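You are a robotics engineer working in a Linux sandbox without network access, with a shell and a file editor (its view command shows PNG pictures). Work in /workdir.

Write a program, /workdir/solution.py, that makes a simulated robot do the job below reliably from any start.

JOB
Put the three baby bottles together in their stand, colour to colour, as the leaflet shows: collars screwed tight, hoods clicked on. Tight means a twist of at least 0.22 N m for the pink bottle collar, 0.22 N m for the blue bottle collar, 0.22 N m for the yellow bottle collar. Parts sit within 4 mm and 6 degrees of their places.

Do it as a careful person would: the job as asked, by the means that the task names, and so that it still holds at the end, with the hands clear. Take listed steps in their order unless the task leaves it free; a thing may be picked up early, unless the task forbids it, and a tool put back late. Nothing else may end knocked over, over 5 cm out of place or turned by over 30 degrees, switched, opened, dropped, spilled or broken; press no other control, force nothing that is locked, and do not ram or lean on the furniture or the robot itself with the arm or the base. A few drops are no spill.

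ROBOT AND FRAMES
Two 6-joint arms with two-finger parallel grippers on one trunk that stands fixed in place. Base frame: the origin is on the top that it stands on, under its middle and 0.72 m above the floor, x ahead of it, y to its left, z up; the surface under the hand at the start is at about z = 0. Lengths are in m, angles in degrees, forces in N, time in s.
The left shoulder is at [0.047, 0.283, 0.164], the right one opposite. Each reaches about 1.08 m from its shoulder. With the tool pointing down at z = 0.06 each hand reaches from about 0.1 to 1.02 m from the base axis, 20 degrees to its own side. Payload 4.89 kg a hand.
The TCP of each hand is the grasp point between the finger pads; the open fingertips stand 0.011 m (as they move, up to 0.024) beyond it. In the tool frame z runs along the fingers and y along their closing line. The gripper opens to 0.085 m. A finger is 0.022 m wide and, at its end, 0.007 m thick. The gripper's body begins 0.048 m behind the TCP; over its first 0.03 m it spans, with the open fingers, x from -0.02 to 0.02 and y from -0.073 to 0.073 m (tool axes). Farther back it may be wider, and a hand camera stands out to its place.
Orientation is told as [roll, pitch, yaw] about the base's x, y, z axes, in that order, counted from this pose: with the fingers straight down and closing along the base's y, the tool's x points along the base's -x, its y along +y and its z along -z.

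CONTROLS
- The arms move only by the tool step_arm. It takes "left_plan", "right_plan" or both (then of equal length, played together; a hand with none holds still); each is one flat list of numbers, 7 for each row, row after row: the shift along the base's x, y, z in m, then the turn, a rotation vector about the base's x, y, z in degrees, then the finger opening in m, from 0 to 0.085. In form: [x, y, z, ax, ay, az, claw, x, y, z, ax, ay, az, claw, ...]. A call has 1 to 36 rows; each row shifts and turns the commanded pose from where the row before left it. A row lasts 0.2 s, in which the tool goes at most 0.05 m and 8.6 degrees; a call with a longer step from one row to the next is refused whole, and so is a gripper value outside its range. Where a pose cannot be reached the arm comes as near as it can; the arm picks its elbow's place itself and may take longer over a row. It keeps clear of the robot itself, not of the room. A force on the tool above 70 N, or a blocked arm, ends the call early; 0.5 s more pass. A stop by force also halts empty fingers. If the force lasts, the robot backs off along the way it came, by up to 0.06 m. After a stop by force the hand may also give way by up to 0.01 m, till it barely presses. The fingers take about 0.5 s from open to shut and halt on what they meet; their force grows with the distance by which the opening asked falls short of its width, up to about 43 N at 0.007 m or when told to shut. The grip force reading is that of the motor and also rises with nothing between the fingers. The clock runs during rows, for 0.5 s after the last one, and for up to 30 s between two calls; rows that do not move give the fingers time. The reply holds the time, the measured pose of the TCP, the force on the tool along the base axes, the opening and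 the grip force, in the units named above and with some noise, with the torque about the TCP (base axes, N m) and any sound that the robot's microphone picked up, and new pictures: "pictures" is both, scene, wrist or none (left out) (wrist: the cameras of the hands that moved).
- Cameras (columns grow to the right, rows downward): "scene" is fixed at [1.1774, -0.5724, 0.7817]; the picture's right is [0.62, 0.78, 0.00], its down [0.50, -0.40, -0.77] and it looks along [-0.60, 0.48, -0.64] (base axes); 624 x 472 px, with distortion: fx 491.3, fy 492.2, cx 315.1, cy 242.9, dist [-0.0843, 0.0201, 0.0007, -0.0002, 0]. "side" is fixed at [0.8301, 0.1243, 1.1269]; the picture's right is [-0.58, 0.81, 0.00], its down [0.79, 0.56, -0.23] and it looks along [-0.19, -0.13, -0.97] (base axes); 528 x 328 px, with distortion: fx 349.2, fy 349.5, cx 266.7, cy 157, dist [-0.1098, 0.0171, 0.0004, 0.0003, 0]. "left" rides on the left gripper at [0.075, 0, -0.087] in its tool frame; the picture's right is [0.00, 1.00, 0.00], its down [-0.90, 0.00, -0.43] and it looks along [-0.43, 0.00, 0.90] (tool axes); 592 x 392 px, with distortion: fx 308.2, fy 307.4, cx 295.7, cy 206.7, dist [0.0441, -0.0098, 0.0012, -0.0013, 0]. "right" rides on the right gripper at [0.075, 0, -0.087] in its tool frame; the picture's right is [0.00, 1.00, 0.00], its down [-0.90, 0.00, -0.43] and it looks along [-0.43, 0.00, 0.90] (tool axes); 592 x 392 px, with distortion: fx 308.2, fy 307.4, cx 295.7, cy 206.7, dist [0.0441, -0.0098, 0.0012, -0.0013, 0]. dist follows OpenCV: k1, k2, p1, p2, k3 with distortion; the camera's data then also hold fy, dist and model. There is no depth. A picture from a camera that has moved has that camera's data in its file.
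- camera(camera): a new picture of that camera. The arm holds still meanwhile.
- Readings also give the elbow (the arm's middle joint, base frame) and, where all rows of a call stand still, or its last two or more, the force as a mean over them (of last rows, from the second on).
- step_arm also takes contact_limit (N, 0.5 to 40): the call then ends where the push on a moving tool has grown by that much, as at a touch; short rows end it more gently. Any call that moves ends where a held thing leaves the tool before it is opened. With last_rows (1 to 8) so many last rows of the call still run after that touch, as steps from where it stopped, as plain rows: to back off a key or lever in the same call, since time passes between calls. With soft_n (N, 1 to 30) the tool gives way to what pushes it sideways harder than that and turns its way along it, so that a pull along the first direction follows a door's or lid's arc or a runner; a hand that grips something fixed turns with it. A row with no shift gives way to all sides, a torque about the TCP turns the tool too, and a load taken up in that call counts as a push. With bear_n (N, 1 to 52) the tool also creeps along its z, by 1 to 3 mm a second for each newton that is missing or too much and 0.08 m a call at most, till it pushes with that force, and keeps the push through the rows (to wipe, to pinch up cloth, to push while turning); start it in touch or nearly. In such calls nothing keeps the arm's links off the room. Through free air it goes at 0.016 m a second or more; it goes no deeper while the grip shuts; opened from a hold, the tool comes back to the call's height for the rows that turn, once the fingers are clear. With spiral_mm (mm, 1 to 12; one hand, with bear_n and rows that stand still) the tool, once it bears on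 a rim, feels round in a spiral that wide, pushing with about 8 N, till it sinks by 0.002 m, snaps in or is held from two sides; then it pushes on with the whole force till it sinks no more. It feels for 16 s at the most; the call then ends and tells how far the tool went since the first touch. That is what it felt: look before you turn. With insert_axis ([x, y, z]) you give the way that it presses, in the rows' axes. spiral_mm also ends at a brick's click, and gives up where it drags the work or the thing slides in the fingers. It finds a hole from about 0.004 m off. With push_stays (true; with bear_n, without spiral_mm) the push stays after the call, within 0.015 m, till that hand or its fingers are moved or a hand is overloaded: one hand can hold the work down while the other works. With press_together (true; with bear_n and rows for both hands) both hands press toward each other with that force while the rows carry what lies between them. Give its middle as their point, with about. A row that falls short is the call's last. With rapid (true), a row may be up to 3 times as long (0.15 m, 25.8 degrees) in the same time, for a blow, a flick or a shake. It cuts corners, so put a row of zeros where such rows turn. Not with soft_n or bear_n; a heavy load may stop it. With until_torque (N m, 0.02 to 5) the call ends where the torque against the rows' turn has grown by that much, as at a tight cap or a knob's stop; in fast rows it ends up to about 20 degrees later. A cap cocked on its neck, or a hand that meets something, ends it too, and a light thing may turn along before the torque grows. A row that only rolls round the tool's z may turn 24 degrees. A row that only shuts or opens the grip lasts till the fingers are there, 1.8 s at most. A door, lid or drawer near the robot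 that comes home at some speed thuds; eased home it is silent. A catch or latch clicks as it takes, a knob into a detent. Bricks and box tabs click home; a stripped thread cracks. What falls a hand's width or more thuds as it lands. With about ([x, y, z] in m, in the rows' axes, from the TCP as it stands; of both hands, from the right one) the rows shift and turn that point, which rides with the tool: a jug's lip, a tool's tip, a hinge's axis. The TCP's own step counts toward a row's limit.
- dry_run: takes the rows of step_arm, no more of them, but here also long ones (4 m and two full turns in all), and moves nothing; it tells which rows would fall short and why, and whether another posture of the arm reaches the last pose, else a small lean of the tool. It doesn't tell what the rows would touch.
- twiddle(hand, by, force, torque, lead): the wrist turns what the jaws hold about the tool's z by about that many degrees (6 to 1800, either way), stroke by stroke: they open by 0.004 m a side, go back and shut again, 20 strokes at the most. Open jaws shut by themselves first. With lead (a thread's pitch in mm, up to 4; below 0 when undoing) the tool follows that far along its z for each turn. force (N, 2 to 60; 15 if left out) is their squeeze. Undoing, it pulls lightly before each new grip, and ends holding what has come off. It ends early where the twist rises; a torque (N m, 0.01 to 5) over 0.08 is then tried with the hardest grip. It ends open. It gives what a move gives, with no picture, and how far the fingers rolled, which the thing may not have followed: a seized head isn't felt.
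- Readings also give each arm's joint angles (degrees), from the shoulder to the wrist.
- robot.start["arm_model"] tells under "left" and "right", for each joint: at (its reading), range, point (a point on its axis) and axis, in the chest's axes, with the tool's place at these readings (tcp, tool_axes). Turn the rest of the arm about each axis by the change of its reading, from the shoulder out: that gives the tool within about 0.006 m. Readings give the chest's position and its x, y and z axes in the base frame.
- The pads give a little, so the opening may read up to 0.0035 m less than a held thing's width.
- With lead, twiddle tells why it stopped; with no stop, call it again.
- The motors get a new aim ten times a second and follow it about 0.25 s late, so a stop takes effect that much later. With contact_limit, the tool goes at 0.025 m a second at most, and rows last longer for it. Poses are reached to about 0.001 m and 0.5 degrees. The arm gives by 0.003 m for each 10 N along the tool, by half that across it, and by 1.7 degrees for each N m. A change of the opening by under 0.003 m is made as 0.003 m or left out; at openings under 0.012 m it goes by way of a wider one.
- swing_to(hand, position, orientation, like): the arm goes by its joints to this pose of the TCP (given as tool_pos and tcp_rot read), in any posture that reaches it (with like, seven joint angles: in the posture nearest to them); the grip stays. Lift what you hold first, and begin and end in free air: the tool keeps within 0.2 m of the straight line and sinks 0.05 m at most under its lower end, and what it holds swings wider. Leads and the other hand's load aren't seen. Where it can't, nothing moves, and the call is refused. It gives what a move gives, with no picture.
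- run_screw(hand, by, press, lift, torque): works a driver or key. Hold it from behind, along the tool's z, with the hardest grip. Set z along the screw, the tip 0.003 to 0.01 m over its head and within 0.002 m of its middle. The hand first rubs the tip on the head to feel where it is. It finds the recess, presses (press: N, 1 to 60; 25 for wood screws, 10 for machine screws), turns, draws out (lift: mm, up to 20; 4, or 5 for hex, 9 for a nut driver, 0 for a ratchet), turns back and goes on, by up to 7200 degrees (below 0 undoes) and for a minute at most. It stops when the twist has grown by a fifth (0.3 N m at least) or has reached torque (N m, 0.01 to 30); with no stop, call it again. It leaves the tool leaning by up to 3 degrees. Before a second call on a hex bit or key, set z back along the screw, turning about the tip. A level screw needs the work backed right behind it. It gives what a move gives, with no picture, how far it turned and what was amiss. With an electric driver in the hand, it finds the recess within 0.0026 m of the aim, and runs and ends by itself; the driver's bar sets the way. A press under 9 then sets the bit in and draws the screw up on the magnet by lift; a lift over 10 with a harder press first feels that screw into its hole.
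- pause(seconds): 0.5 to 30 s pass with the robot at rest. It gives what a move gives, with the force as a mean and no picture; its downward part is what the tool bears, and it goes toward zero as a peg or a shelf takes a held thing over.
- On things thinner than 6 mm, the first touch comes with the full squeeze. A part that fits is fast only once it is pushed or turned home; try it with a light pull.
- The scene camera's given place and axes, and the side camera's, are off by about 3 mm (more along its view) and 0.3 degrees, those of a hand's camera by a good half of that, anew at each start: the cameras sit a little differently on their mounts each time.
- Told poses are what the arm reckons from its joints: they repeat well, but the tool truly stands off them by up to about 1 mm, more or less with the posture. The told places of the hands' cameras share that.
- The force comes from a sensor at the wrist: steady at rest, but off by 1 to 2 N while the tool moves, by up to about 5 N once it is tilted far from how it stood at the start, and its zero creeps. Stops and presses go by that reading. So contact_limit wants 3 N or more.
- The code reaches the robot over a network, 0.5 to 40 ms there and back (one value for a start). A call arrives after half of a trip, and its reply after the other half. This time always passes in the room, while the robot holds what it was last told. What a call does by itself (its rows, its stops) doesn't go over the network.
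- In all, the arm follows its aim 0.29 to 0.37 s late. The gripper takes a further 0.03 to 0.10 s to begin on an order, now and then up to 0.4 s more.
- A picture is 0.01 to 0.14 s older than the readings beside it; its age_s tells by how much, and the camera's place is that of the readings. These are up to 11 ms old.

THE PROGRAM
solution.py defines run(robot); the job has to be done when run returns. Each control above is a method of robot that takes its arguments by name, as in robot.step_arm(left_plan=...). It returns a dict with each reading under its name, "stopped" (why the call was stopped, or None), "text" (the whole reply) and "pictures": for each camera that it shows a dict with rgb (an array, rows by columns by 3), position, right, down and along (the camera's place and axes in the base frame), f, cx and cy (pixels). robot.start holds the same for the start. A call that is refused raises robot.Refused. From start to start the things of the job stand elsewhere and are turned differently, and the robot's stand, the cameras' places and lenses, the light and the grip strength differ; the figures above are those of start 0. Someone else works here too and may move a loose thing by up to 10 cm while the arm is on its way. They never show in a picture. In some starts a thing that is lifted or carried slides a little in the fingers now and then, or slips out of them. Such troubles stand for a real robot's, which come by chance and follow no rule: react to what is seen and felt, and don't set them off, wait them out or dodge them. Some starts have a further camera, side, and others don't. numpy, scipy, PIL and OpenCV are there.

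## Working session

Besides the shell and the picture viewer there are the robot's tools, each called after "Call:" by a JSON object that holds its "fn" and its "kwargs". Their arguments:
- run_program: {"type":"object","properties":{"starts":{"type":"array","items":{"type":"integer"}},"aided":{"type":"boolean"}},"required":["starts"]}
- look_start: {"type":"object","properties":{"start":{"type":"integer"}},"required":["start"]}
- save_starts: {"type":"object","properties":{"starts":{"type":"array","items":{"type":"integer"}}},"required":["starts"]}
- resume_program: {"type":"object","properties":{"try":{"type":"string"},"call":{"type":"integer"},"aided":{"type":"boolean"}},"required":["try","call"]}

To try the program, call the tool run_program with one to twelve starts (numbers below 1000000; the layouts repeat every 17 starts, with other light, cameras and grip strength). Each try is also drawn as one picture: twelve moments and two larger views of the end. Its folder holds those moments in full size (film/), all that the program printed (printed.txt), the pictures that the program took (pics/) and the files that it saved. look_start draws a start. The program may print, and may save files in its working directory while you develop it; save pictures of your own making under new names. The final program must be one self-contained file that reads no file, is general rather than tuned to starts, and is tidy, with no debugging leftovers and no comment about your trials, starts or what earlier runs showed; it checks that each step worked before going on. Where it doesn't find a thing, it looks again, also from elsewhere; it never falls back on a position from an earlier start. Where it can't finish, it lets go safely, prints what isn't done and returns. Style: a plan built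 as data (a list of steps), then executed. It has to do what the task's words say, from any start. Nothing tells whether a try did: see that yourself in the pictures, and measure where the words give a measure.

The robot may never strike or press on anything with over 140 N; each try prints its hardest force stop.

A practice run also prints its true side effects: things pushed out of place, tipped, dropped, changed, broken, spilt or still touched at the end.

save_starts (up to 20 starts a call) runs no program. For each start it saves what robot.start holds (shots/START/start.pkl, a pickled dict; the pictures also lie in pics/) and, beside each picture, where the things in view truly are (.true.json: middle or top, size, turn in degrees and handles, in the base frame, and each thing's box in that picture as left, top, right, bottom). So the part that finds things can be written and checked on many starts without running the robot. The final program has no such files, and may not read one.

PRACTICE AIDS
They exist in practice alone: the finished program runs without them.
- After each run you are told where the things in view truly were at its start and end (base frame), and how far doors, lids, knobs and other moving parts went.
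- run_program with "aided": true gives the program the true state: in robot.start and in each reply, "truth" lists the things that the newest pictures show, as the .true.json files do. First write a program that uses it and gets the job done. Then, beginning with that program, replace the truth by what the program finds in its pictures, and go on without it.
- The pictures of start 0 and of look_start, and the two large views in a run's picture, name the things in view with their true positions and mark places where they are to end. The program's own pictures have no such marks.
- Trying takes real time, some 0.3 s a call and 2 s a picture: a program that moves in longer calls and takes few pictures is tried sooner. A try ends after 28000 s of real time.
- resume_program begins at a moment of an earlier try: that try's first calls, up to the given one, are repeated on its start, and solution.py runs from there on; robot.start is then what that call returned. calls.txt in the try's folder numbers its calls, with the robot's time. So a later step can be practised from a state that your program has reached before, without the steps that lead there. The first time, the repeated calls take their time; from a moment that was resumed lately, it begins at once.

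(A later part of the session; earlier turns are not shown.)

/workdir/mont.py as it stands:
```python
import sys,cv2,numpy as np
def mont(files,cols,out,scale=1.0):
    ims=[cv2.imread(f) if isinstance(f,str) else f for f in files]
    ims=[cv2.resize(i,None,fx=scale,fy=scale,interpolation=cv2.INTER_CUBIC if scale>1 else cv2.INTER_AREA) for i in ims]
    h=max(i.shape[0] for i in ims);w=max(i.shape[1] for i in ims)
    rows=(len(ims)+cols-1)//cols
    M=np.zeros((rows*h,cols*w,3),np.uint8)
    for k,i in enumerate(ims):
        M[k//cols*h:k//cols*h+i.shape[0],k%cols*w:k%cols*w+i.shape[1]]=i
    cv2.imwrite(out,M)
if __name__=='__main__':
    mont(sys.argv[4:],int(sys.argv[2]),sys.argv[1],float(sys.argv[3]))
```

```bash
cd /workdir && cat src/i_job.py dev_trace.py dev_log.py
```

```text
# ---------------------------------------------------------------------------- the job

RUN_DOWN = 720.0        # turn that takes a collar well past the end of its thread
TIGHT = 0.36            # twist aimed at, N m
TIGHT_ENOUGH = 0.28     # twist accepted where the pads slip on the collar
PRESSES = (15, 25, 34, 43, 52)      # forces tried on a hood till it clicks, N


class Job(Table):
    """The actions of the plan. Each checks its own result, and raises Trouble if it is not so."""

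    # ---- taking hold and letting go

    def approach(self, grasps, part, views=()):
        """Bring the open fingers round a part, checking on the way that it is still there."""
        arm, grip, held = grasps[0].arm, grasps[0].grip, grasps[0].held
        arm.opening = grip.opening
        places, frames, _ = arm.chain.frames(np.array([grasp.posture for grasp in grasps
                                                       if grasp.held is held and grasp.arm is arm]))
        arm.travel(*arm.chain.solve(places - APPROACH * frames[..., 2], frames))
        view, among = arm.picture(), self.around(part.centre, [part])
        if refit(part, [view], among=among).support < BELIEVABLE:
            raise Trouble(f"the {part} has been moved")
        seen = refit(part, [*views, view], Leeway((0.002, 0.002, 0.001, 2, 2, 2)), among=among)
        if part.tilt < 5 and arm.other.held is None:
            seen = refit(seen.moved(0, shortest_turn(seen.axis, UP)), [*views, view], UPRIGHT,
                         among=among)
        part.become(seen)
        position, axes = arm.pose_for(held, part)
        arm.go(position - 0.7 * APPROACH * axes[:, 2], axes, pace=0.012)
        arm.move(position, axes, pace=0.004, contact_limit=6)
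        if norm(arm.position - position) > 0.003:
            raise Trouble(f"the fingers met something on their way to the {part}")
        return arm

    def grasp(self, grasps, part, views=()):
        arm, grip = self.approach(grasps, part, views), grasps[0].grip
        arm.set_opening(grip.squeeze)
        arm.grip = grip
        if not grip.width - 0.0055 < arm.width < grip.width + 0.003:
            raise Trouble(f"the fingers did not shut on the {part} as they should")
        return arm

    def carry_off(self, arm, part, held):
        arm.held = held
        self.things.remove(part)
        arm.go(arm.position + LIFT * UP, arm.axes, pace=0.012)

    def release(self, arm):
        arm.set_opening(arm.grip.opening)
        arm.held = arm.grip = None
        arm.back_off()

    def meet(self, arm, meeting):
        """Offer what the arm holds to the other hand, which grips it as well."""
        arm.travel(meeting.posture)
        views, part = self.both_views(arm, arm.load().centre), arm.load()
        part = refit(part, views, self.in_hand_leeway(arm), reaches=WIDE)
        if part.support < BELIEVABLE:
            raise Trouble(f"the {part} is not in the hand")
        arm.held = part.seen_from(arm.position, arm.axes)
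        return self.grasp(meeting.grasps, part, views)

    def fetch(self, shape, colour):
        """Pick up a part for this bottle; returns the arm that has it."""
        def plan(parts):
            return next(((part, *way) for part in parts
                         if (way := fetching(self.arms, part, goal))), None)

        def known():
            return sorted((part for part in self.loose() if (part.shape, part.colour) == wanted),
                          key=lambda part: (part.tilt > 45, -part.centre[2]))

        goal, wanted = self.seat(shape, colour), kind(shape, colour)
        if not known():
            self.survey()
        if not known():
            raise Trouble(f"no {goal} is to be seen")
        part, grasps, _ = self.with_room(lambda: plan(known()))
        part, views = self.inspect(part, grasps[0].arm)
        _, grasps, meeting = self.with_room(lambda: plan([part]))
        self.clear_way(grasps[0].arm)
        arm = self.grasp(grasps, part, views)
        self.carry_off(arm, part, grasps[0].held)
        if meeting:
            arm = self.meet(arm, meeting)
            arm.held = meeting.grasps[0].held
            self.release(arm.other)
        return arm

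    # ---- putting a part in its place

    @staticmethod
    def in_hand_leeway(arm):
        return Leeway((0.005, 0.0004, 0.005, 1, 10, 1), arm.axes)

    def both_views(self, arm, spot, without=()):
        """The view of the arm's own camera, and one from the side by the other arm's."""
        views = [arm.picture()]
        arm.other.opening = FULL_OPEN
        with suppress(Trouble):
            views.append(arm.other.look(spot, 0.24, 60, unlike=views, without=without))
        return views

    def hover(self, arm, goal, rise):
        """Carry the part to this height over its goal."""
        self.clear_way(arm)
        postures, costs = placing_costs(arm, arm.held, arm.grip, goal)
        costs += np.nan_to_num(norm((postures - arm.posture) * JOINT_COST)) / 300
        places, frames, _ = arm.chain.frames(postures[[k for k in np.argsort(costs)[:5]
                                                       if np.isfinite(costs[k])]])
        arm.travel(*arm.chain.solve(places + rise * UP, frames))

    def align(self, arm, colour):
        """Set the part upright over what it is to stand on, going by pictures that show both."""
        shape, stack = arm.held.shape, self.stacks[colour]
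        base, rise = stack[-1] if stack else self.stand, shape.hover - shape.seat
        goal = self.seat(shape, colour)
        position, axes = arm.pose_for(arm.held, goal)
        arm.claims = [arm.chain.solve(position - back * axes[:, 2], axes) for back in (0, APPROACH)]
        views = self.both_views(arm, goal.position + 0.7 * rise * UP, [self.stand, *stack])
        arm.claims = []
        cameras = [arm, arm.other][:len(views)]
        for _ in range(5):
            load, seen = fit([arm.load(), base],
                             [self.in_hand_leeway(arm), UPRIGHT if stack else LEVEL], views, WIDE,
                             self.around(goal.position, [base]))
            if min(load.support, seen.support) < BELIEVABLE:
                raise Trouble(f"the {min(load, seen, key=lambda thing: thing.support)} is not there")
            arm.held = load.seen_from(arm.position, arm.axes)
            base.become(seen.moved((base.position - seen.position)[2] * UP))
            goal = self.seat(shape, colour)
            above = goal.moved(rise * UP)
            arm.go(*arm.pose_for(arm.held, above), pace=0.008, spin_pace=3.0)
            if norm(load.position - above.position) < 0.0025 and load.tilt < 3:
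                return goal, cameras
            views = [camera.picture() for camera in cameras]
        raise Trouble(f"the {goal} does not come to rest over its place")

    @staticmethod
    def lower(arm, goal):
        """Let the part down gently, easing it in if it catches; tells whether it is down."""
        def left():
            return (arm.load().position - goal.position)[2]

        arm.shift(-(left() + 0.001) * UP, pace=0.0025, contact_limit=4)
        for search in ({}, {"spiral_mm": 3}):
            if left() > 0.002:
                arm.run([], still=8, bear_n=7, insert_axis=[0, 0, -1], **search)
        return left() < 0.002

    def put(self, shape, colour):
        stack = self.stacks[colour]
        if any(part.shape is shape for part in stack):
            return
        arm = next((arm for arm in self.arms if arm.held), None) or self.fetch(shape, colour)
        self.hover(arm, self.seat(shape, colour), shape.hover - shape.seat + 0.02)
        for _ in range(3):
            goal, cameras = self.align(arm, colour)
            if self.lower(arm, goal):
                break
            arm.go(arm.position + (shape.hover - arm.load().position[2]) * UP, arm.axes, pace=0.01)
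        else:
            raise Trouble(f"the {goal} does not go into its place")
        self.release(arm)
        part = refit(goal, [camera.picture() for camera in cameras],
                     among=self.around(goal.position))
        if not self.is_seated(part, colour):
            raise Trouble(f"the {part} does not sit right")
        self.things.append(part)
        self.add_to_stack(part, colour)
        part.axes, part.position = np.eye(3), np.append(part.centre[:2], shape.seat)
        self.clear_way(arm)

    # ---- collars and hoods

    def from_above(self, part, grip, stack):
        options = [(0.0, grip, in_hand(part, grip, 0))]
        grasps = self.with_room(lambda: best_grasps(self.arms, part, options, without=stack))
        self.clear_way(grasps[0].arm)
        return grasps

    def screw(self, shape, colour):
        """Run the collar down its thread with one hand, till the bottle turns along."""
        stack, grip = self.stacks[colour], shape.grips[0]
        collar = stack[-1]
        arm = self.approach(self.from_above(collar, grip, stack), collar)
        spins = np.arange(-165.0, 166.0, 5.0)
        postures = np.column_stack([np.tile(arm.posture[:5], (len(spins), 1)), spins])
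        free, _ = ndimage.label(arm.gaps(postures, hand_spheres(grip.opening),
                                         arm.obstacles(stack)) > 0.004)
        first, last = spins[free == free[np.abs(spins - arm.posture[5]).argmin()]][[0, -1]]
        turned = 0.0
        while turned < RUN_DOWN:
            arm.set_opening(grip.opening)
            arm.shift(spin=(first - arm.posture[5]) * arm.axes[:, 2], spin_pace=22.0)
            arm.set_opening(grip.squeeze)
            arm.grip, stroke = grip, min(last - first, RUN_DOWN + 30 - turned)
            turned += stroke
            if arm.shift(spin=stroke * arm.axes[:, 2], spin_pace=12.0, bear_n=6,
                         until_torque=0.15)["stopped"]:
                break
        self.release(arm)
        views = self.both_views(arm, collar.centre, stack)
        closed = replace(stack[0], shape=CLOSED, position=np.append(collar.position[:2], CLOSED.seat))
        seen = refit(collar.moved(-THREAD * UP), views, among=self.around(collar.centre, [collar]))
        if seen.support < BELIEVABLE or seen.tilt > 5 or seen.position[2] > shape.seat - THREAD / 2:
            raise Trouble(f"the {collar} has not gone down its thread")
        self.things[:] = [thing for thing in self.things if thing not in stack] + [closed]
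        stack[:] = [closed]

    def tighten(self, shape, colour):
        """Twist the collar tight while the other hand holds the bottle: in the stand if that
        hand can get there, or else above it."""
        self.put(shape, colour)
        bottle = self.stacks[colour][0]
        grasp, meeting, lifted = self.with_room(lambda: tightening(self.arms, bottle))
        self.clear_way(grasp.arm)
        arm = self.grasp([grasp if lifted else grasp._replace(posture=meeting.posture)], bottle)
        if lifted:
            self.unstack(colour, 0)
            self.carry_off(arm, bottle, grasp.held)
            holder = self.meet(arm, meeting)
        else:
            holder = self.grasp(meeting.grasps, bottle)
        twist = self.twist(arm)
        if lifted:
            arm.set_opening(grasp.grip.opening)
            arm.set_opening(grasp.grip.squeeze)
        else:
            self.release(arm)
        self.release(holder)
        if twist < TIGHT_ENOUGH:
            raise Trouble(f"the {colour} collar took only {twist:.2f} N m")
        print(f"{colour} collar: {twist:.2f} N m")

    @staticmethod
    def twist(arm):
        """Turn clockwise, stroke by stroke, till the twist is there; returns the twist."""
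        axis, first, twist = arm.axes[:, 2], arm.posture[5], 0.0
        for _ in range(16):
            arm.set_opening(arm.grip.opening)
            arm.shift(spin=(first - arm.posture[5]) * axis, spin_pace=12.0, still=2)
            zero = arm.torque @ axis
            arm.set_opening(arm.grip.squeeze)
            arm.shift(spin=0.8 * SWEEP * axis, spin_pace=0.8, until_torque=0.25)
            while ((twist := zero - arm.torque @ axis) < TIGHT
                   and arm.posture[5] < first + SWEEP - 1):
                arm.shift(spin=axis if twist > 0.1 else 3 * axis)
            if twist > TIGHT_ENOUGH:
                break
        return twist

    def press(self, shape, colour):
        """Press on the hood with the fingertips, harder and harder, till it clicks."""
        stack = self.stacks[colour]
        arm = self.approach(self.from_above(stack[-1], ON_HOOD, stack), stack[-1])
        clicked = any("snap" in arm.run([], still=6, bear_n=force)["text"] for force in PRESSES)
        arm.back_off()
        if not clicked:
            raise Trouble(f"the {stack[-1]} did not click")

    # ---- after a mishap

    def set_down(self, arm):
        """Put what the arm holds on a free spot of a board."""
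        upright, lying, _ = resting_poses(arm.held.shape, arm.held.colour)
        spots = [board.place(np.array([x, y, 0.005])) for board in self.things
                 if board.shape is BOARD for x in (0, -0.07, 0.07) for y in (0, -0.06, 0.06)]
        others = [thing for thing in self.things if thing.shape is not BOARD]
        for pose, spot in itertools.product(upright * (arm.held.shape is not VENT) + lying[::5], spots):
            goal = pose.moved(spot)
            if max(overlap(goal, thing) for thing in others) < -0.02:
                with suppress(Trouble):
                    self.hover(arm, goal, 0.04)
                    arm.shift(-0.045 * UP, pace=0.0025, contact_limit=4)
                    self.things.append(replace(arm.load(), support=BELIEVABLE + 0.1))
                    return self.release(arm)
        raise Trouble(f"there is no place to put the {arm.held} down")

    def let_go(self):
        """Empty both hands without dropping anything, and bring the arms to rest."""
        for arm in sorted(self.arms, key=lambda arm: arm.held is not None):
            arm.claims = []
            arm.run([], still=2)
            if arm.held and arm.width > arm.grip.squeeze + 0.001:
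                self.set_down(arm)
            elif arm.grip:
                self.release(arm)
            elif clearance(arm.position[None], 0.0, arm.obstacles(), horizon=1.0) < 0.05:
                arm.back_off()
        for arm in self.arms:
            self.clear_way(arm)


# ---------------------------------------------------------------------------- the plan

Step = namedtuple("Step", "stage action shape colour")
STAGES = [[(Job.put, BOTTLE)],
          [(Job.put, VENT)],
          [(Job.put, TEAT)],
          [(Job.put, COLLAR), (Job.screw, COLLAR), (Job.tighten, CLOSED), (Job.put, CLOSED)],
          [(Job.put, HOOD), (Job.press, HOOD)]]
PLAN = [Step(stage, action, shape, colour) for stage, actions in enumerate(STAGES)
        for colour in COLOURS for action, shape in actions]
TRIES = 6               # for each stage of each bottle


def describe(step):
    return f"{step.action.__name__} {step.shape.name} ({step.colour})"


def undone_by_mishap(job, step):
    """Steps that have to be done again, as their part is no longer in its place."""
    shapes = [part.shape for part in job.stacks[step.colour]]
    if CLOSED in shapes or (CLOSED, step.colour) in job.spare:
        shapes += [BOTTLE, VENT, TEAT, COLLAR]
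    return step.shape not in shapes and step.action is not Job.tighten


def execute(job, done):
    """Do the steps in order. After a failure the other bottles of that stage come first."""
    failures = Counter()
    while True:
        given_up = {colour for (_, colour), count in failures.items() if count >= TRIES}
        steps = [step for step in PLAN if step not in done and step.colour not in given_up]
        if not steps:
            return
        step = min(steps, key=lambda step: (step.stage, failures[step.stage, step.colour]))
        try:
            step.action(job, step.shape, step.colour)
            done.add(step)
        except (Trouble, job.robot.Refused) as trouble:
            print(f"{describe(step)}: {trouble}")
            failures[step.stage, step.colour] += 1
            with suppress(Trouble, job.robot.Refused):
                job.let_go()
                job.check_stack(step.colour, step.shape)
            done -= {step for step in done if undone_by_mishap(job, step)}


def run(robot):
    job, done = Job(robot), set()
    try:
        job.get_bearings()
        execute(job, done)
        job.let_go()
    except (Trouble, robot.Refused) as trouble:
        print(f"stopped: {trouble}")
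    missing = [describe(step) for step in PLAN if step not in done]
    print("not done: " + ", ".join(missing) if missing else "all three bottles are assembled")

import time as _time
_T=[]
def _say(*a): _T.append(' '.join(str(x) for x in a));open('trace.txt','a').write(_T[-1]+'\n')
def _wrap(cls,name,show=None):
    f=cls.__dict__[name];static=isinstance(f,staticmethod);f=f.__func__ if static else f
    def g(*a,**k):
        _say(f'[{len(_CALLS[0].calls)-1}] > {name}',*[x.side if isinstance(x,Arm) else x.name if isinstance(x,Shape) else x for x in a[0 if static else 1:] if isinstance(x,(str,Thing,Arm,Shape))])
        try: r=f(*a,**k)
        except Trouble as e: _say(f'[{len(_CALLS[0].calls)-1}] !! {name}',e);raise
        if show: _say('    =',show(r,*a))
        return r
    g.__name__=name;setattr(cls,name,staticmethod(g) if static else g);return g
def _th(t): return f'{t} {np.round(t.position*1e3,1).tolist()} t{t.tilt:.1f} s{t.support:.2f}'
_CALLS=[None]
for _n in ('survey',): _wrap(Table,_n,lambda r,s,*a:'; '.join(_th(t) for t in s.things))
_wrap(Table,'inspect',lambda r,*a:_th(r[0]));_wrap(Table,'slide_leaflet',lambda r,s,*a:(a[-1].round(3),(s.leaflet.centre-s.leaflet_was.centre).round(3),s.leaflet.support))
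_wrap(Table,'check_stack',lambda r,s,c,*a:[_th(t) for t in s.stacks[c]])
_wrap(Job,'grasp',lambda r,s,g,p,*a:(r.side,round(r.width,4),'slant',round(angle_between(g[0].held.axis,-UP)),'h',g[0].grip.height,'cost',round(g[0].cost,1),_th(p)))
for _n in ('meet','align','set_down','let_go'): _wrap(Job,_n)
_wrap(Job,'lower',lambda r,arm,goal:(r,round((arm.load().position-goal.position)[2]*1e3,1)));_wrap(Job,'twist',lambda r,*a:r)
_new={getattr(Job,_n):_wrap(Job,_n) for _n in ('put','screw','tighten','press')}
PLAN=[s._replace(action=_new[s.action]) for s in PLAN]
_fit=fit
def fit(guesses,*a,**k):
    r=_fit(guesses,*a,**k)
    import sys
    fr=sys._getframe(1);fr=fr.f_back if fr.f_code.co_name=='refit' else fr
    if fr.f_code.co_name in ('approach','align','put','screw','meet','check_stack','get_bearings'): _say('      fit',fr.f_code.co_name,len(a[1]),' | '.join(_th(t)+f' d{np.round((t.centre-g.centre)*1e3,1).tolist()}' for t,g in zip(r,guesses)))
    return r
_run0=run
def run(robot):
    _CALLS[0]=robot;t=_time.process_time();_run0(robot);_say('cpu',_time.process_time()-t)

import pickle as _pickle, traceback as _tb
class _Logged:
    def __init__(s,robot):
        s._r=robot;s.start=robot.start;s.Refused=robot.Refused;s.calls=[('start',{},s._strip(robot.start))]
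    def _strip(s,d):
        d=dict(d);d['pictures']={k:{a:b for a,b in p.items() if a!='rgb'} for k,p in d.get('pictures',{}).items()};return d
    def __getattr__(s,name):
        def call(**kw):
            d=getattr(s._r,name)(**kw);s.calls.append((name,kw,s._strip(d)));return d
        return call
_run=run
def run(robot):
    log=_Logged(robot)
    try: _run(log)
    except Exception: _tb.print_exc()
    finally: _pickle.dump(log.calls,open('log.pkl','wb'))
```

Call:
{"fn": "run_program", "kwargs": {"starts": [2], "aided": true}}

```text
start 2: the program ran to its end; ended at 681 s after 392 calls; force stops 0; side effects: feeds vent2 is still touched; picture: runs/020_start2/film.png
truly, at the start (base frame, m): bottle stand middle [0.471, 0.027, 0.011], turned 161.0 degrees; pink feeding bottle middle [0.449, -0.221, 0.059], turned -103.0 degrees; vent tube middle [0.535, -0.429, 0.04], turned -14.0 degrees; bottle teat middle [0.604, -0.439, 0.021], turned 120.0 degrees; blue feeding bottle middle [0.429, -0.398, 0.059], turned -124.0 degrees; vent tube middle [0.614, -0.294, 0.021], turned -141.0 degrees; bottle teat middle [0.448, -0.311, 0.027], turned 107.0 degrees; yellow feeding bottle middle [0.366, -0.236, 0.059], turned 32.0 degrees; vent tube middle [0.649, -0.358, 0.04], turned -156.0 degrees; bottle teat middle [0.619, -0.2, 0.027], turned -52.0 degrees; pink bottle collar middle [0.637, 0.267, 0.02], turned 33.0 degrees; pink bottle hood middle [0.505, 0.149, 0.031], turned 4.0 degrees; blue bottle collar middle [0.539, 0.379, 0.02], turned -33.0 degrees; blue bottle hood middle [0.518, 0.282, 0.031], turned -91.0 degrees; yellow bottle collar middle [0.65, 0.376, 0.016], turned -96.0 degrees; yellow bottle hood middle [0.434, 0.393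, 0.027], turned 75.0 degrees
truly, at the end (base frame, m): bottle stand middle [0.472, 0.027, 0.011], turned 161.0 degrees; pink feeding bottle middle [0.493, -0.263, 0.059], turned -97.0 degrees; vent tube middle [0.472, 0.023, 0.079], turned 47.0 degrees; bottle teat middle [0.604, -0.439, 0.021], turned 120.0 degrees; blue feeding bottle middle [0.471, 0.022, 0.054], turned -74.0 degrees; vent tube middle [0.614, -0.294, 0.021], turned -141.0 degrees; bottle teat middle [0.448, -0.311, 0.027], turned 107.0 degrees; yellow feeding bottle middle [0.39, 0.051, 0.054], turned 63.0 degrees; vent tube middle [0.472, 0.019, 0.172], turned -99.0 degrees; bottle teat middle [0.619, -0.2, 0.027], turned -52.0 degrees; pink bottle collar middle [0.637, 0.267, 0.02], turned 33.0 degrees; pink bottle hood middle [0.505, 0.149, 0.031], turned 4.0 degrees; blue bottle collar middle [0.539, 0.379, 0.02], turned -33.0 degrees; blue bottle hood middle [0.518, 0.282, 0.031], turned -91.0 degrees; yellow bottle collar middle [0.65, 0.376, 0.016], turned -96.0 degrees; yellow bottle hood middle [0.434, 0.393, 0.027], turned 75.0 degrees
put bottle (pink): the part is not where it was
put bottle (pink): the part is not where it was
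put bottle (pink): the part is not where it was
put bottle (pink): the part is not where it was
put bottle (pink): the part is not where it was
put bottle (pink): the part is not where it was
put vent (yellow): the yellow bottle is not there
put vent (yellow): the yellow bottle is not there
put vent (yellow): the yellow bottle is not there
put vent (yellow): the yellow bottle is not there
put vent (yellow): the yellow bottle is not there
put vent (yellow): the yellow bottle is not there
put teat (blue): the vent does not come to rest over its place
put teat (blue): the right arm did not arrive: None
put teat (blue): the vent does not come to rest over its place
put teat (blue): the right arm did not arrive: None
put teat (blue): the vent does not come to rest over its place
put teat (blue): the right arm did not arrive: None
stopped: there is no place to put the vent down
not done: put bottle (pink), put vent (pink), put vent (yellow), put teat (pink), put teat (blue), put teat (yellow), put collar (pink), screw collar (pink), tighten closed bottle (pink), put closed bottle (pink), put collar (blue), screw collar (blue), tighten closed bottle (blue), put closed bottle (blue), put collar (yellow), screw collar (yellow), tighten closed bottle (yellow), put closed bottle (yellow), put hood (pink), press hood (pink), put hood (blue), press hood (blue), put hood (yellow), press hood (yellow)
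```

```bash
cd /workdir && head -90 runs/020_start2/trace.txt | cut -c1-900; tail -2 runs/020_start2/trace.txt
```

```text
      fit get_bearings 4 stand [471.1, 26.9, 0.0] t0.1 s0.90 d[4.3, 0.9, 0.0]
      fit get_bearings 4 stand [470.6, 26.7, -0.0] t0.1 s0.92 d[-0.6, -0.2, -0.0]
[23] > survey
    = leaflet [288.5, 1.7, 7.0] t58.8 s0.78; stand [470.6, 26.7, -0.0] t0.1 s0.92; board [498.9, -298.5, -0.1] t0.0 s0.64; board [512.4, 270.0, -0.3] t0.2 s0.64; post [508.0, -218.0, 10.0] t0.0 s1.35; post [504.0, -302.0, 10.0] t0.0 s1.24; post [500.0, -382.0, 10.0] t0.0 s1.20; blue collar [538.7, 379.5, 10.0] t1.0 s0.81; vent [534.0, -430.1, 1.8] t1.6 s0.75; vent [647.3, -357.1, 1.5] t1.8 s0.68; pink collar [637.1, 266.9, 10.5] t0.3 s0.68; vent [638.7, -321.5, 14.1] t79.2 s0.69; teat [603.5, -432.9, 6.6] t22.7 s0.65; yellow hood [434.8, 387.0, 7.6] t17.7 s0.64; yellow collar [647.1, 376.2, 6.9] t16.9 s0.61; blue hood [517.2, 281.9, 10.6] t1.0 s0.59; teat [447.2, -311.8, 11.0] t1.4 s0.58; teat [617.5, -200.6, 9.0] t1.4 s0.55; yellow bottle [364.7, -236.9, 11.4] t0.7 s0.53; pink hood [504.6, 149.2, 10.7] t0.8 s0.51; blue bottle [427.6, -398.2, 12.4] t0.9 s0.50; pink bottle [447.2, -221.9,
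[38] > put bottle pink
[38] > inspect pink bottle right
[43] !! inspect the part is not where it was
[43] !! put the part is not where it was
[43] > let_go
[46] > check_stack pink bottle
      fit check_stack 3 stand [470.0, 26.8, -0.1] t0.1 s0.91 d[-0.5, 0.1, -0.1]
      fit check_stack 3 pink bottle [549.8, 8.9, -8.7] t19.2 s0.09 d[4.4, -0.1, -16.4]
    = []
[52] > put bottle blue
[52] > inspect blue bottle right
    = blue bottle [429.9, -397.2, 11.5] t1.1 s0.59
[56] > grasp blue bottle
      fit approach 1 blue bottle [429.3, -396.1, 13.5] t2.3 s0.43 d[-1.0, -0.4, 1.9]
      fit approach 3 blue bottle [429.6, -397.2, 11.6] t1.0 s0.53 d[-0.3, -0.1, 0.1]
      fit approach 3 blue bottle [428.4, -397.2, 11.8] t0.0 s0.53 d[-0.4, 0.0, 0.2]
    = ('right', 0.0496, 'slant', 0, 'h', np.float64(0.046), 'cost', np.float64(0.2), 'blue bottle [428.4, -397.2, 11.8] t0.0 s0.53')
[63] > align right blue
      fit align 1 blue bottle [468.7, 20.9, 55.1] t1.4 s0.61 d[-0.2, 0.5, -1.7] | stand [470.4, 26.9, 0.1] t0.1 s0.85 d[0.3, 0.1, 0.1]
      fit align 1 blue bottle [468.5, 21.4, 37.1] t0.3 s0.62 d[0.0, -0.1, 0.3] | stand [470.2, 27.0, 0.1] t0.1 s0.87 d[-0.2, 0.1, 0.1]
[67] > lower right blue bottle
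    = (np.True_, np.float64(1.6))
      fit put 1 blue bottle [467.3, 23.4, 8.0] t2.4 s0.42 d[-0.5, 0.2, 3.0]
[73] > put bottle yellow
[73] > inspect yellow bottle right
    = yellow bottle [365.2, -237.1, 11.8] t1.0 s0.50
[77] > grasp yellow bottle
      fit approach 1 yellow bottle [366.3, -236.2, 13.1] t1.7 s0.36 d[-0.7, 0.2, 1.3]
      fit approach 3 yellow bottle [365.4, -236.7, 11.7] t0.5 s0.45 d[-0.2, 0.1, -0.1]
      fit approach 3 yellow bottle [365.5, -236.1, 11.6] t0.0 s0.44 d[0.0, 0.2, -0.0]
    = ('right', 0.0499, 'slant', 0, 'h', np.float64(0.046), 'cost', np.float64(0.2), 'yellow bottle [365.5, -236.1, 11.6] t0.0 s0.44')
[84] > align right yellow
      fit align 1 yellow bottle [385.6, 50.5, 56.0] t2.4 s0.37 d[-1.2, -1.0, -0.6] | stand [470.0, 28.6, -0.1] t0.1 s0.69 d[-0.2, 1.6, -0.1]
      fit align 1 yellow bottle [387.8, 49.6, 36.5] t0.2 s0.42 d[0.5, -0.1, -0.4] | stand [470.0, 28.8, 0.0] t0.1 s0.71 d[-0.0, 0.2, 0.0]
[88] > lower right yellow bottle
    = (np.True_, np.float64(1.1))
      fit put 1 yellow bottle [388.3, 49.9, 6.0] t1.0 s0.29 d[1.1, 0.3, 0.9]
[94] > put bottle pink
[94] > survey
    = leaflet [288.5, 1.7, 7.0] t58.8 s0.00; stand [470.0, 28.8, 0.0] t0.1 s0.71; board [498.9, -298.5, -0.1] t0.0 s0.64; board [512.4, 270.0, -0.3] t0.2 s0.64; post [508.0, -218.0, 10.0] t0.0 s1.35; post [504.0, -302.0, 10.0] t0.0 s1.24; post [500.0, -382.0, 10.0] t0.0 s1.20; post [610.0, -347.7, 10.0] t0.0 s0.83; post [378.0, -275.7, 10.0] t0.0 s0.80; post [518.2, -411.8, 10.0] t0.0 s0.85; blue bottle [467.8, 21.5, 5.0] t0.0 s0.42; yellow bottle [388.7, 50.6, 5.0] t0.0 s0.29; blue collar [538.7, 378.9, 10.2] t0.7 s0.84; yellow collar [646.8, 375.5, 6.7] t17.6 s0.68; teat [447.2, -311.8, 9.1] t0.6 s0.67; pink collar [637.8, 266.7, 10.0] t1.3 s0.67; yellow hood [431.9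, 389.7, 19.6] t19.9 s0.62; teat [603.2, -433.5, 6.6] t20.2 s0.62; blue hood [517.2, 281.5, 10.8] t0.3 s0.53; vent [639.9, -319.8, 8.5] t76.7 s0.54; teat [617.5, -200.1, 9.4] t0.5 s0.53; vent [531.0, -427.6, 1.0] t4.1 s0.51;
[109] > inspect pink bottle right
[114] !! inspect the part is not where it was
[114] !! put the part is not where it was
[114] > let_go
[117] > check_stack pink bottle
      fit check_stack 3 stand [470.6, 27.2, -0.1] t0.1 s0.79 d[0.7, -1.6, -0.1]
      fit check_stack 3 pink bottle [545.2, -14.4, -14.8] t3.6 s0.12 d[-0.9, -9.3, -19.9]
    = []
[123] > put bottle pink
[123] > survey
    = leaflet [288.7, 2.0, 3.2] t59.3 s0.74; stand [470.6, 27.2, 0.0] t0.1 s0.79; board [498.9, -298.5, -0.1] t0.0 s0.64; board [512.4, 270.0, -0.3] t0.2 s0.64; post [508.0, -218.0, 10.0] t0.0 s1.35; post [504.0, -302.0, 10.0] t0.0 s1.24; post [500.0, -382.0, 10.0] t0.0 s1.20; post [610.0, -347.7, 10.0] t0.0 s0.83; post [378.0, -275.7, 10.0] t0.0 s0.80; post [518.2, -411.8, 10.0] t0.0 s0.85; blue bottle [468.4, 19.9, 5.0] t0.1 s0.42; yellow bottle [389.5, 49.8, 5.1] t0.1 s0.29; blue collar [539.4, 379.4, 10.6] t1.8 s0.83; vent [636.3, -320.6, 7.8] t76.6 s0.80; pink collar [637.5, 267.0, 10.3] t0.8 s0.77; vent [535.0, -428.6, 0.8] t0.4 s0.76; teat [604.0, -433.4, 4.7] t20.8 s0.71; teat [619.0, -200.2, 10.6] t0.7 s0.69; yellow collar [646.9, 375.8, 7.2] t18.0 s0.68; blue hood [517.8, 281.9, 9.6] t1.9 s0.64; vent [648.6, -356.8, 0.2] t0.4 s0.63; pink hood [504.5, 150.0, 9.9] t2.4 s0.63; yel
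[138] > inspect pink bottle right
[143] !! inspect the part is not where it was
[143] !! put the part is not where it was
[143] > let_go
[146] > check_stack pink bottle
      fit check_stack 3 stand [470.5, 27.4, -0.1] t0.2 s0.79 d[-0.1, 0.2, -0.1]
      fit check_stack 3 pink bottle [541.8, -16.8, -18.4] t18.3 s0.16 d[2.7, 1.4, -25.8]
    = []
[152] > put bottle pink
[152] > survey
    = leaflet [288.3, 1.8, 4.0] t59.5 s0.54; stand [470.5, 27.4, 0.0] t0.2 s0.79; board [498.9, -298.5, -0.1] t0.0 s0.64; board [512.4, 270.0, -0.3] t0.2 s0.64; post [508.0, -218.0, 10.0] t0.0 s1.35; post [504.0, -302.0, 10.0] t0.0 s1.24; post [500.0, -382.0, 10.0] t0.0 s1.20; post [610.0, -347.7, 10.0] t0.0 s0.83; post [378.0, -275.7, 10.0] t0.0 s0.80; post [518.2, -411.8, 10.0] t0.0 s0.85; blue bottle [468.2, 20.1, 5.0] t0.1 s0.42; yellow bottle [389.4, 50.0, 5.2] t0.1 s0.29; post [396.0, 206.0, 10.0] t0.0 s0.95; blue collar [538.5, 379.9, 7.3] t1.5 s0.83; pink collar [638.5, 266.5, 8.9] t1.5 s0.80; vent [649.1, -359.2, -0.1] t0.8 s0.79; vent [639.0, -321.3, 13.7] t78.4 s0.80; vent [535.6, -429.6, 1.4] t0.8 s0.77; blue hood [515.8, 278.0, 13.8] t6.3 s0.69; yellow hood [435.7, 386.9, 10.6] t16.1 s0.63; teat [603.1, -434.1, 4.5] t22.6 s0.61; teat [618.6, -199.7, 8.5] t1.6 s0.59; teat [44
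[167] > inspect pink bottle right
[172] !! inspect the part is not where it was
[172] !! put the part is not where it was
[172] > let_go
[175] > check_stack pink bottle
      fit check_stack 3 stand [470.6, 27.3, -0.1] t0.2 s0.79 d[0.2, -0.1, -0.1]
      fit check_stack 3 pink bottle [544.3, -10.2, -29.2] t4.7 s0.13 d[-0.6, -4.1, -34.4]
    = []
[181] > put bottle pink
[181] > survey
    = leaflet [288.3, 2.7, 4.0] t59.5 s0.28; stand [470.6, 27.3, 0.0] t0.2 s0.79; board [498.9, -298.5, -0.1] t0.0 s0.64; board [512.4, 270.0, -0.3] t0.2 s0.64; post [508.0, -218.0, 10.0] t0.0 s1.35; post [504.0, -302.0, 10.0] t0.0 s1.24; post [500.0, -382.0, 10.0] t0.0 s1.20; post [610.0, -347.7, 10.0] t0.0 s0.83; post [378.0, -275.7, 10.0] t0.0 s0.80; post [518.2, -411.8, 10.0] t0.0 s0.85; blue bottle [468.4, 20.0, 5.0] t0.1 s0.42; yellow bottle [389.6, 49.9, 5.2] t0.1 s0.29; post [396.0, 206.0, 10.0] t0.0 s0.95; blue collar [539.2, 378.8, 9.5] t1.0 s0.82; yellow collar [647.1, 375.5, 6.2] t17.5 s0.68; yellow hood [439.5, 392.3, 23.2] t37.7 s0.66; pink collar [638.2, 266.6, 9.4] t1.6 s0.65; teat [617.6, -200.4, 9.2] t0.5 s0.65; teat [446.6, -311.7, 9.5] t0.8 s0.64; teat [603.2, -433.5, 5.7] t21.9 s0.64; vent [533.4, -429.8, 1.2] t1.4 s0.59; blue hood [517.5, 281.4, 10.3] t0.6 s0.53; ve
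[196] > inspect pink bottle right
[201] !! inspect the part is not where it was
[201] !! put the part is not where it was
[201] > let_go
[204] > check_stack pink bottle
      fit check_stack 3 stand [470.5, 27.5, -0.1] t0.2 s0.78 d[-0.2, 0.2, -0.1]
      fit check_stack 3 pink bottle [549.6, -20.1, -11.3] t10.0 s0.07 d[2.5, -5.5, -17.1]
    = []
[210] > put bottle pink
[210] > survey
    = leaflet [287.7, 2.0, 2.3] t59.8 s0.68; stand [470.5, 27.5, 0.0] t0.2 s0.78; board [498.9, -298.5, -0.1] t0.0 s0.64; board [512.4, 270.0, -0.3] t0.2 s0.64; post [508.0, -218.0, 10.0] t0.0 s1.35; post [504.0, -302.0, 10.0] t0.0 s1.24; post [500.0, -382.0, 10.0] t0.0 s1.20; post [610.0, -347.7, 10.0] t0.0 s0.83; post [378.0, -275.7, 10.0] t0.0 s0.80; post [518.2, -411.8, 10.0] t0.0 s0.85; blue bottle [468.2, 20.2, 5.0] t0.1 s0.42; yellow bottle [389.4, 50.1, 5.2] t0.1 s0.29; post [396.0, 206.0, 10.0] t0.0 s0.95; blue collar [539.5, 379.6, 10.7] t1.7 s0.83; vent [534.7, -428.6, 0.8] t0.7 s0.76; pink collar [637.6, 267.3, 10.8] t1.3 s0.76; vent [638.4, -321.4, 11.4] t77.0 s0.77; teat [619.0, -200.7, 10.8] t1.3 s0.75; teat [604.1, -433.2, 5.2] t22.1 s0.73; teat [448.1, -311.7, 10.3] t0.5 s0.68; yellow collar [647.0, 376.0, 7.2] t18.1 s0.68; vent [649.7, -357.2, 0.7] t0.9 s0.64; blue hood
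[225] > inspect pink bottle right
[230] !! inspect the part is not where it was
[392] !! let_go there is no place to put the vent down
cpu 84.09657554399999
```

View /workdir/runs/020_start2/film.png

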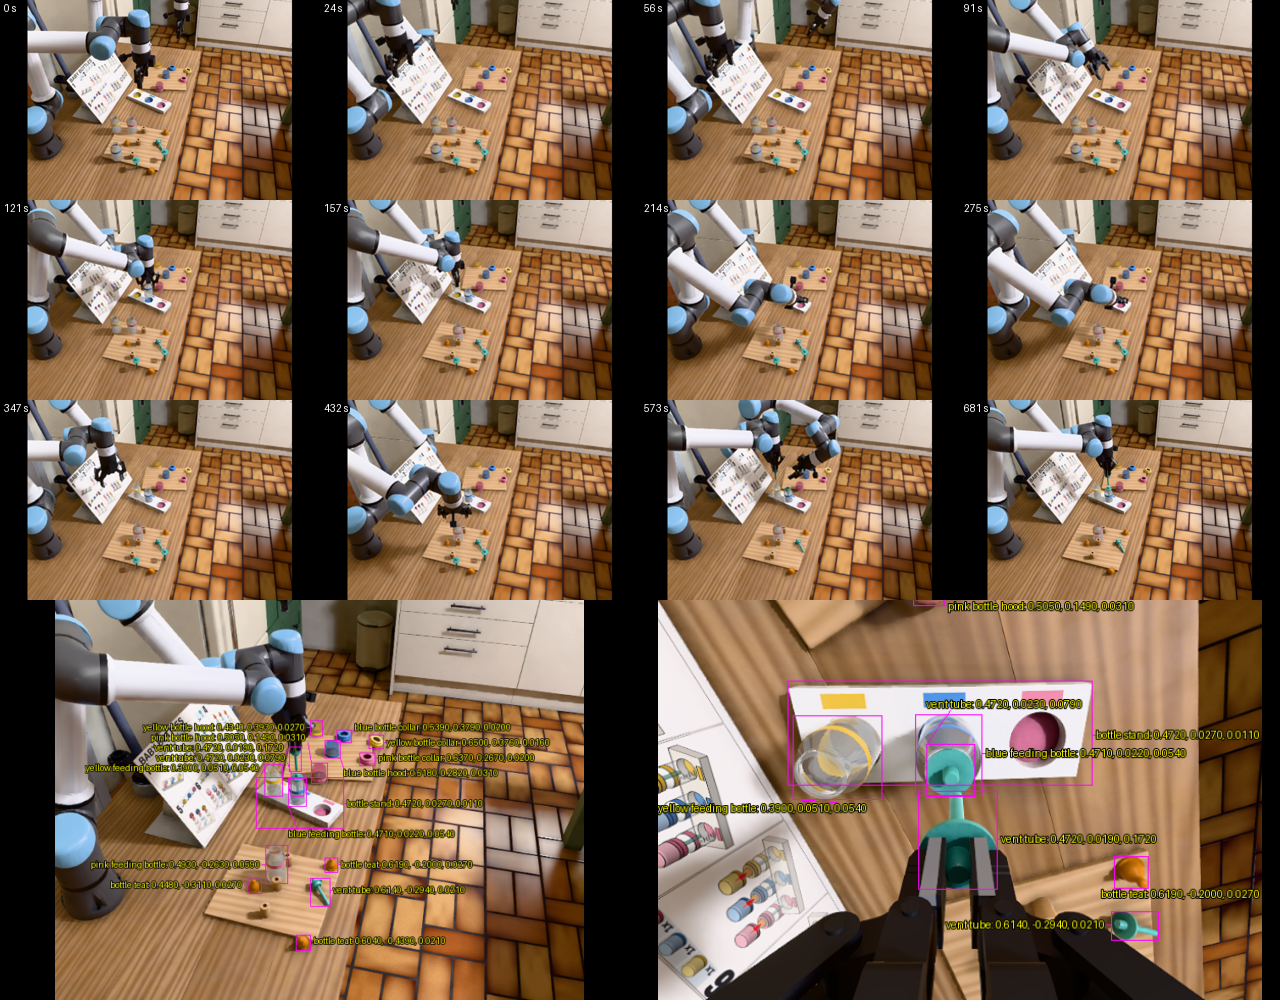

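```bash
cd /workdir && cat dev.py; cat ed.py; cat build.py
```

```text
"""dev helpers: exec'd source + replay of logged runs"""
import build,pickle,time,sys,json,glob,os
exec(compile(build.source(),'src','exec'))
from mont import mont
np.set_printoptions(precision=4,suppress=True,linewidth=160)
def rundir(r): return r if os.path.isdir(r) else sorted(glob.glob(f'/workdir/runs/{r}*'))[-1]
def load_log(r):
    d=rundir(r);calls=pickle.load(open(d+'/log.pkl','rb'))
    files={}
    for f in sorted(glob.glob(d+'/pics/*.png'),key=lambda f:int(os.path.basename(f).split('_')[0])): files.setdefault(f[:-4].split('_')[-1],[]).append(f)
    for c in calls:
        for k,p in c[2]['pictures'].items(): p['file']=files[k].pop(0)
    return calls
def withrgb(d):
    d=dict(d);d['pictures']={k:dict(p,rgb=cv2.imread(p['file'])[...,::-1].copy()) for k,p in d['pictures'].items()};return d
class End(BaseException): pass
class Replay:
    class Refused(Exception): pass
    def __init__(s,r,stop=10**9): s.calls=load_log(r);s.start=withrgb(s.calls[0][2]);s.i=0;s.stop=stop
    def __getattr__(s,name):
        def call(**kw):
            s.i+=1
            if s.i>=min(len(s.calls),s.stop): raise End('end of log')
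            n,k,d=s.calls[s.i]
            if n!=name or set(k)!=set(kw): raise End(f'diverged at {s.i}: {name}{list(kw)} vs {n}{list(k)}')
            return withrgb(d)
        return call
def arms_of(start,things):
    class R: pass
    r=R();r.start=start
    L,Rr=Arm(r,'left',things),Arm(r,'right',things);L.other,Rr.other=Rr,L
    return L,Rr
def views_of(r,things=None,upto=10**9):
    calls=load_log(r);L,Rr=arms_of(calls[0][2],[] if things is None else things);out=[]
    for i,(n,kw,d) in enumerate(calls[:upto]):
        if 'left_tool_pos' in d: L.read(d);Rr.read(d)
        for k,p in withrgb(d)['pictures'].items():
            v=L.view(p,{'left':L.mount,'right':Rr.mount}.get(k,np.zeros(6)));v.name=k;v.call=i;v.file=p['file'];out.append(v)
    return out,L,Rr
def truth(n):
    out={}
    for f in glob.glob(f'/workdir/shots/{n%17}/pics/*.true.json'):
        for t in json.load(open(f))['things']: out[t['name'],tuple(t['centre'])]=t
    return list(out.values())
def draw(view,things,col=(0,255,0),scale=1,mask=True):
    im=np.clip(view.rgb,0,255).astype(np.uint8)[...,::-1].copy()
    if mask: im[view.hidden>0]=im[view.hidden>0]//2+np.array([60,0,0],np.uint8)
    if scale!=1: im=cv2.resize(im,None,fx=scale,fy=scale,interpolation=cv2.INTER_CUBIC)
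    for t in things:
        if t is None: continue
        for o in t.outlines():
            for p in view.project(view.trace(o.pieces,2.5)[0]):
                x,y=np.round((p+0.5)*scale-0.5).astype(int);im[max(y,0):max(y+1+(scale>2),0),max(x,0):max(x+1+(scale>2),0)]=col
    return im
def crop(view,things,at,size=0.07,px=300,**kw):
    c=view.project(at);h=size*view.focal[0]/view.local(at)[2];sc=px/(2*h)
    M=np.array([[sc,0,px/2-sc*c[0]],[0,sc,px/2-sc*c[1]]])
    im=np.clip(view.rgb,0,255).astype(np.uint8)[...,::-1].copy();im[view.hidden>0]=im[view.hidden>0]//2+np.array([60,0,0],np.uint8)
    im=cv2.warpAffine(im,M,(px,px),flags=cv2.INTER_CUBIC)
    for t,col in zip(things,[(0,255,0),(255,0,255),(0,0,255)]*9):
        for o in t.outlines():
            for p in view.project(view.trace(o.pieces,2.5)[0]):
                x,y=np.round(M@[*p,1]).astype(int);im[max(y,0):max(y+1,0),max(x,0):max(x+2,0)]=col
    return im
RUNS=['016_start17','016_start18','016_start19','016_start21','016_start24','016_start25','016_start30','016_start33','015_start11']
def surveyed(r):
    things=[];vs,L,Rr=views_of(r,things,upto=60)
    lf=find_leaflet(vs[:7]);st=find_stand(vs[:7]);st=replace(st,position=st.position*[1,1,0]);things+=[lf,st]
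    for a in (L,Rr):
        mine=[v for v in vs[7:] if v.name==a.side][:4]
        if mine: st2=refit(st,mine,Leeway((.03,.03,.0003,.1,.1,15)),calibrate=True,reaches=(0.015,0.01,0.006,0.004,0.003,0.002,0.0015))
    m=L.mount.copy(),Rr.mount.copy()
    vs=[v for v in vs if v.name in ('left','right')]
    for v in vs: v.follow_mount();v.screens=[lf.obstacles()[0]]
    things[:]=[refit(lf,vs,LEANING),st2]
    return vs,things,L,Rr
def start_of(r): return int(r.split('start')[-1].split('_')[0])
ALL=[(s,c if s in (BOTTLE,COLLAR,HOOD) else '') for s in (BOTTLE,VENT,TEAT,COLLAR,HOOD) for c in COLOURS]
def match(p,tr):
    name={'bottle':p.colour+' feeding bottle','vent':'vent tube','teat':'bottle teat','collar':p.colour+' bottle collar','hood':p.colour+' bottle hood','stand':'bottle stand'}[p.shape.name]
    return min((t for t in tr if t['name']==name),key=lambda t:norm(t['centre']-p.centre))
def sub(f,a,b):
    f='/workdir/src/'+f if '/' not in f else f
    s=open(f).read();assert s.count(a)==1,(f,s.count(a),a);open(f,'w').write(s.replace(a,b))
"""build.py [tail files...] -> solution.py ; with dev tail the robot's replies are logged"""
import sys,glob
def source(extra=()):
    return '\n'.join(open(f).read() for f in sorted(glob.glob('/workdir/src/*.py'))+list(extra))
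if __name__=='__main__':
    open('/workdir/solution.py','w').write(source(sys.argv[1:]))
```

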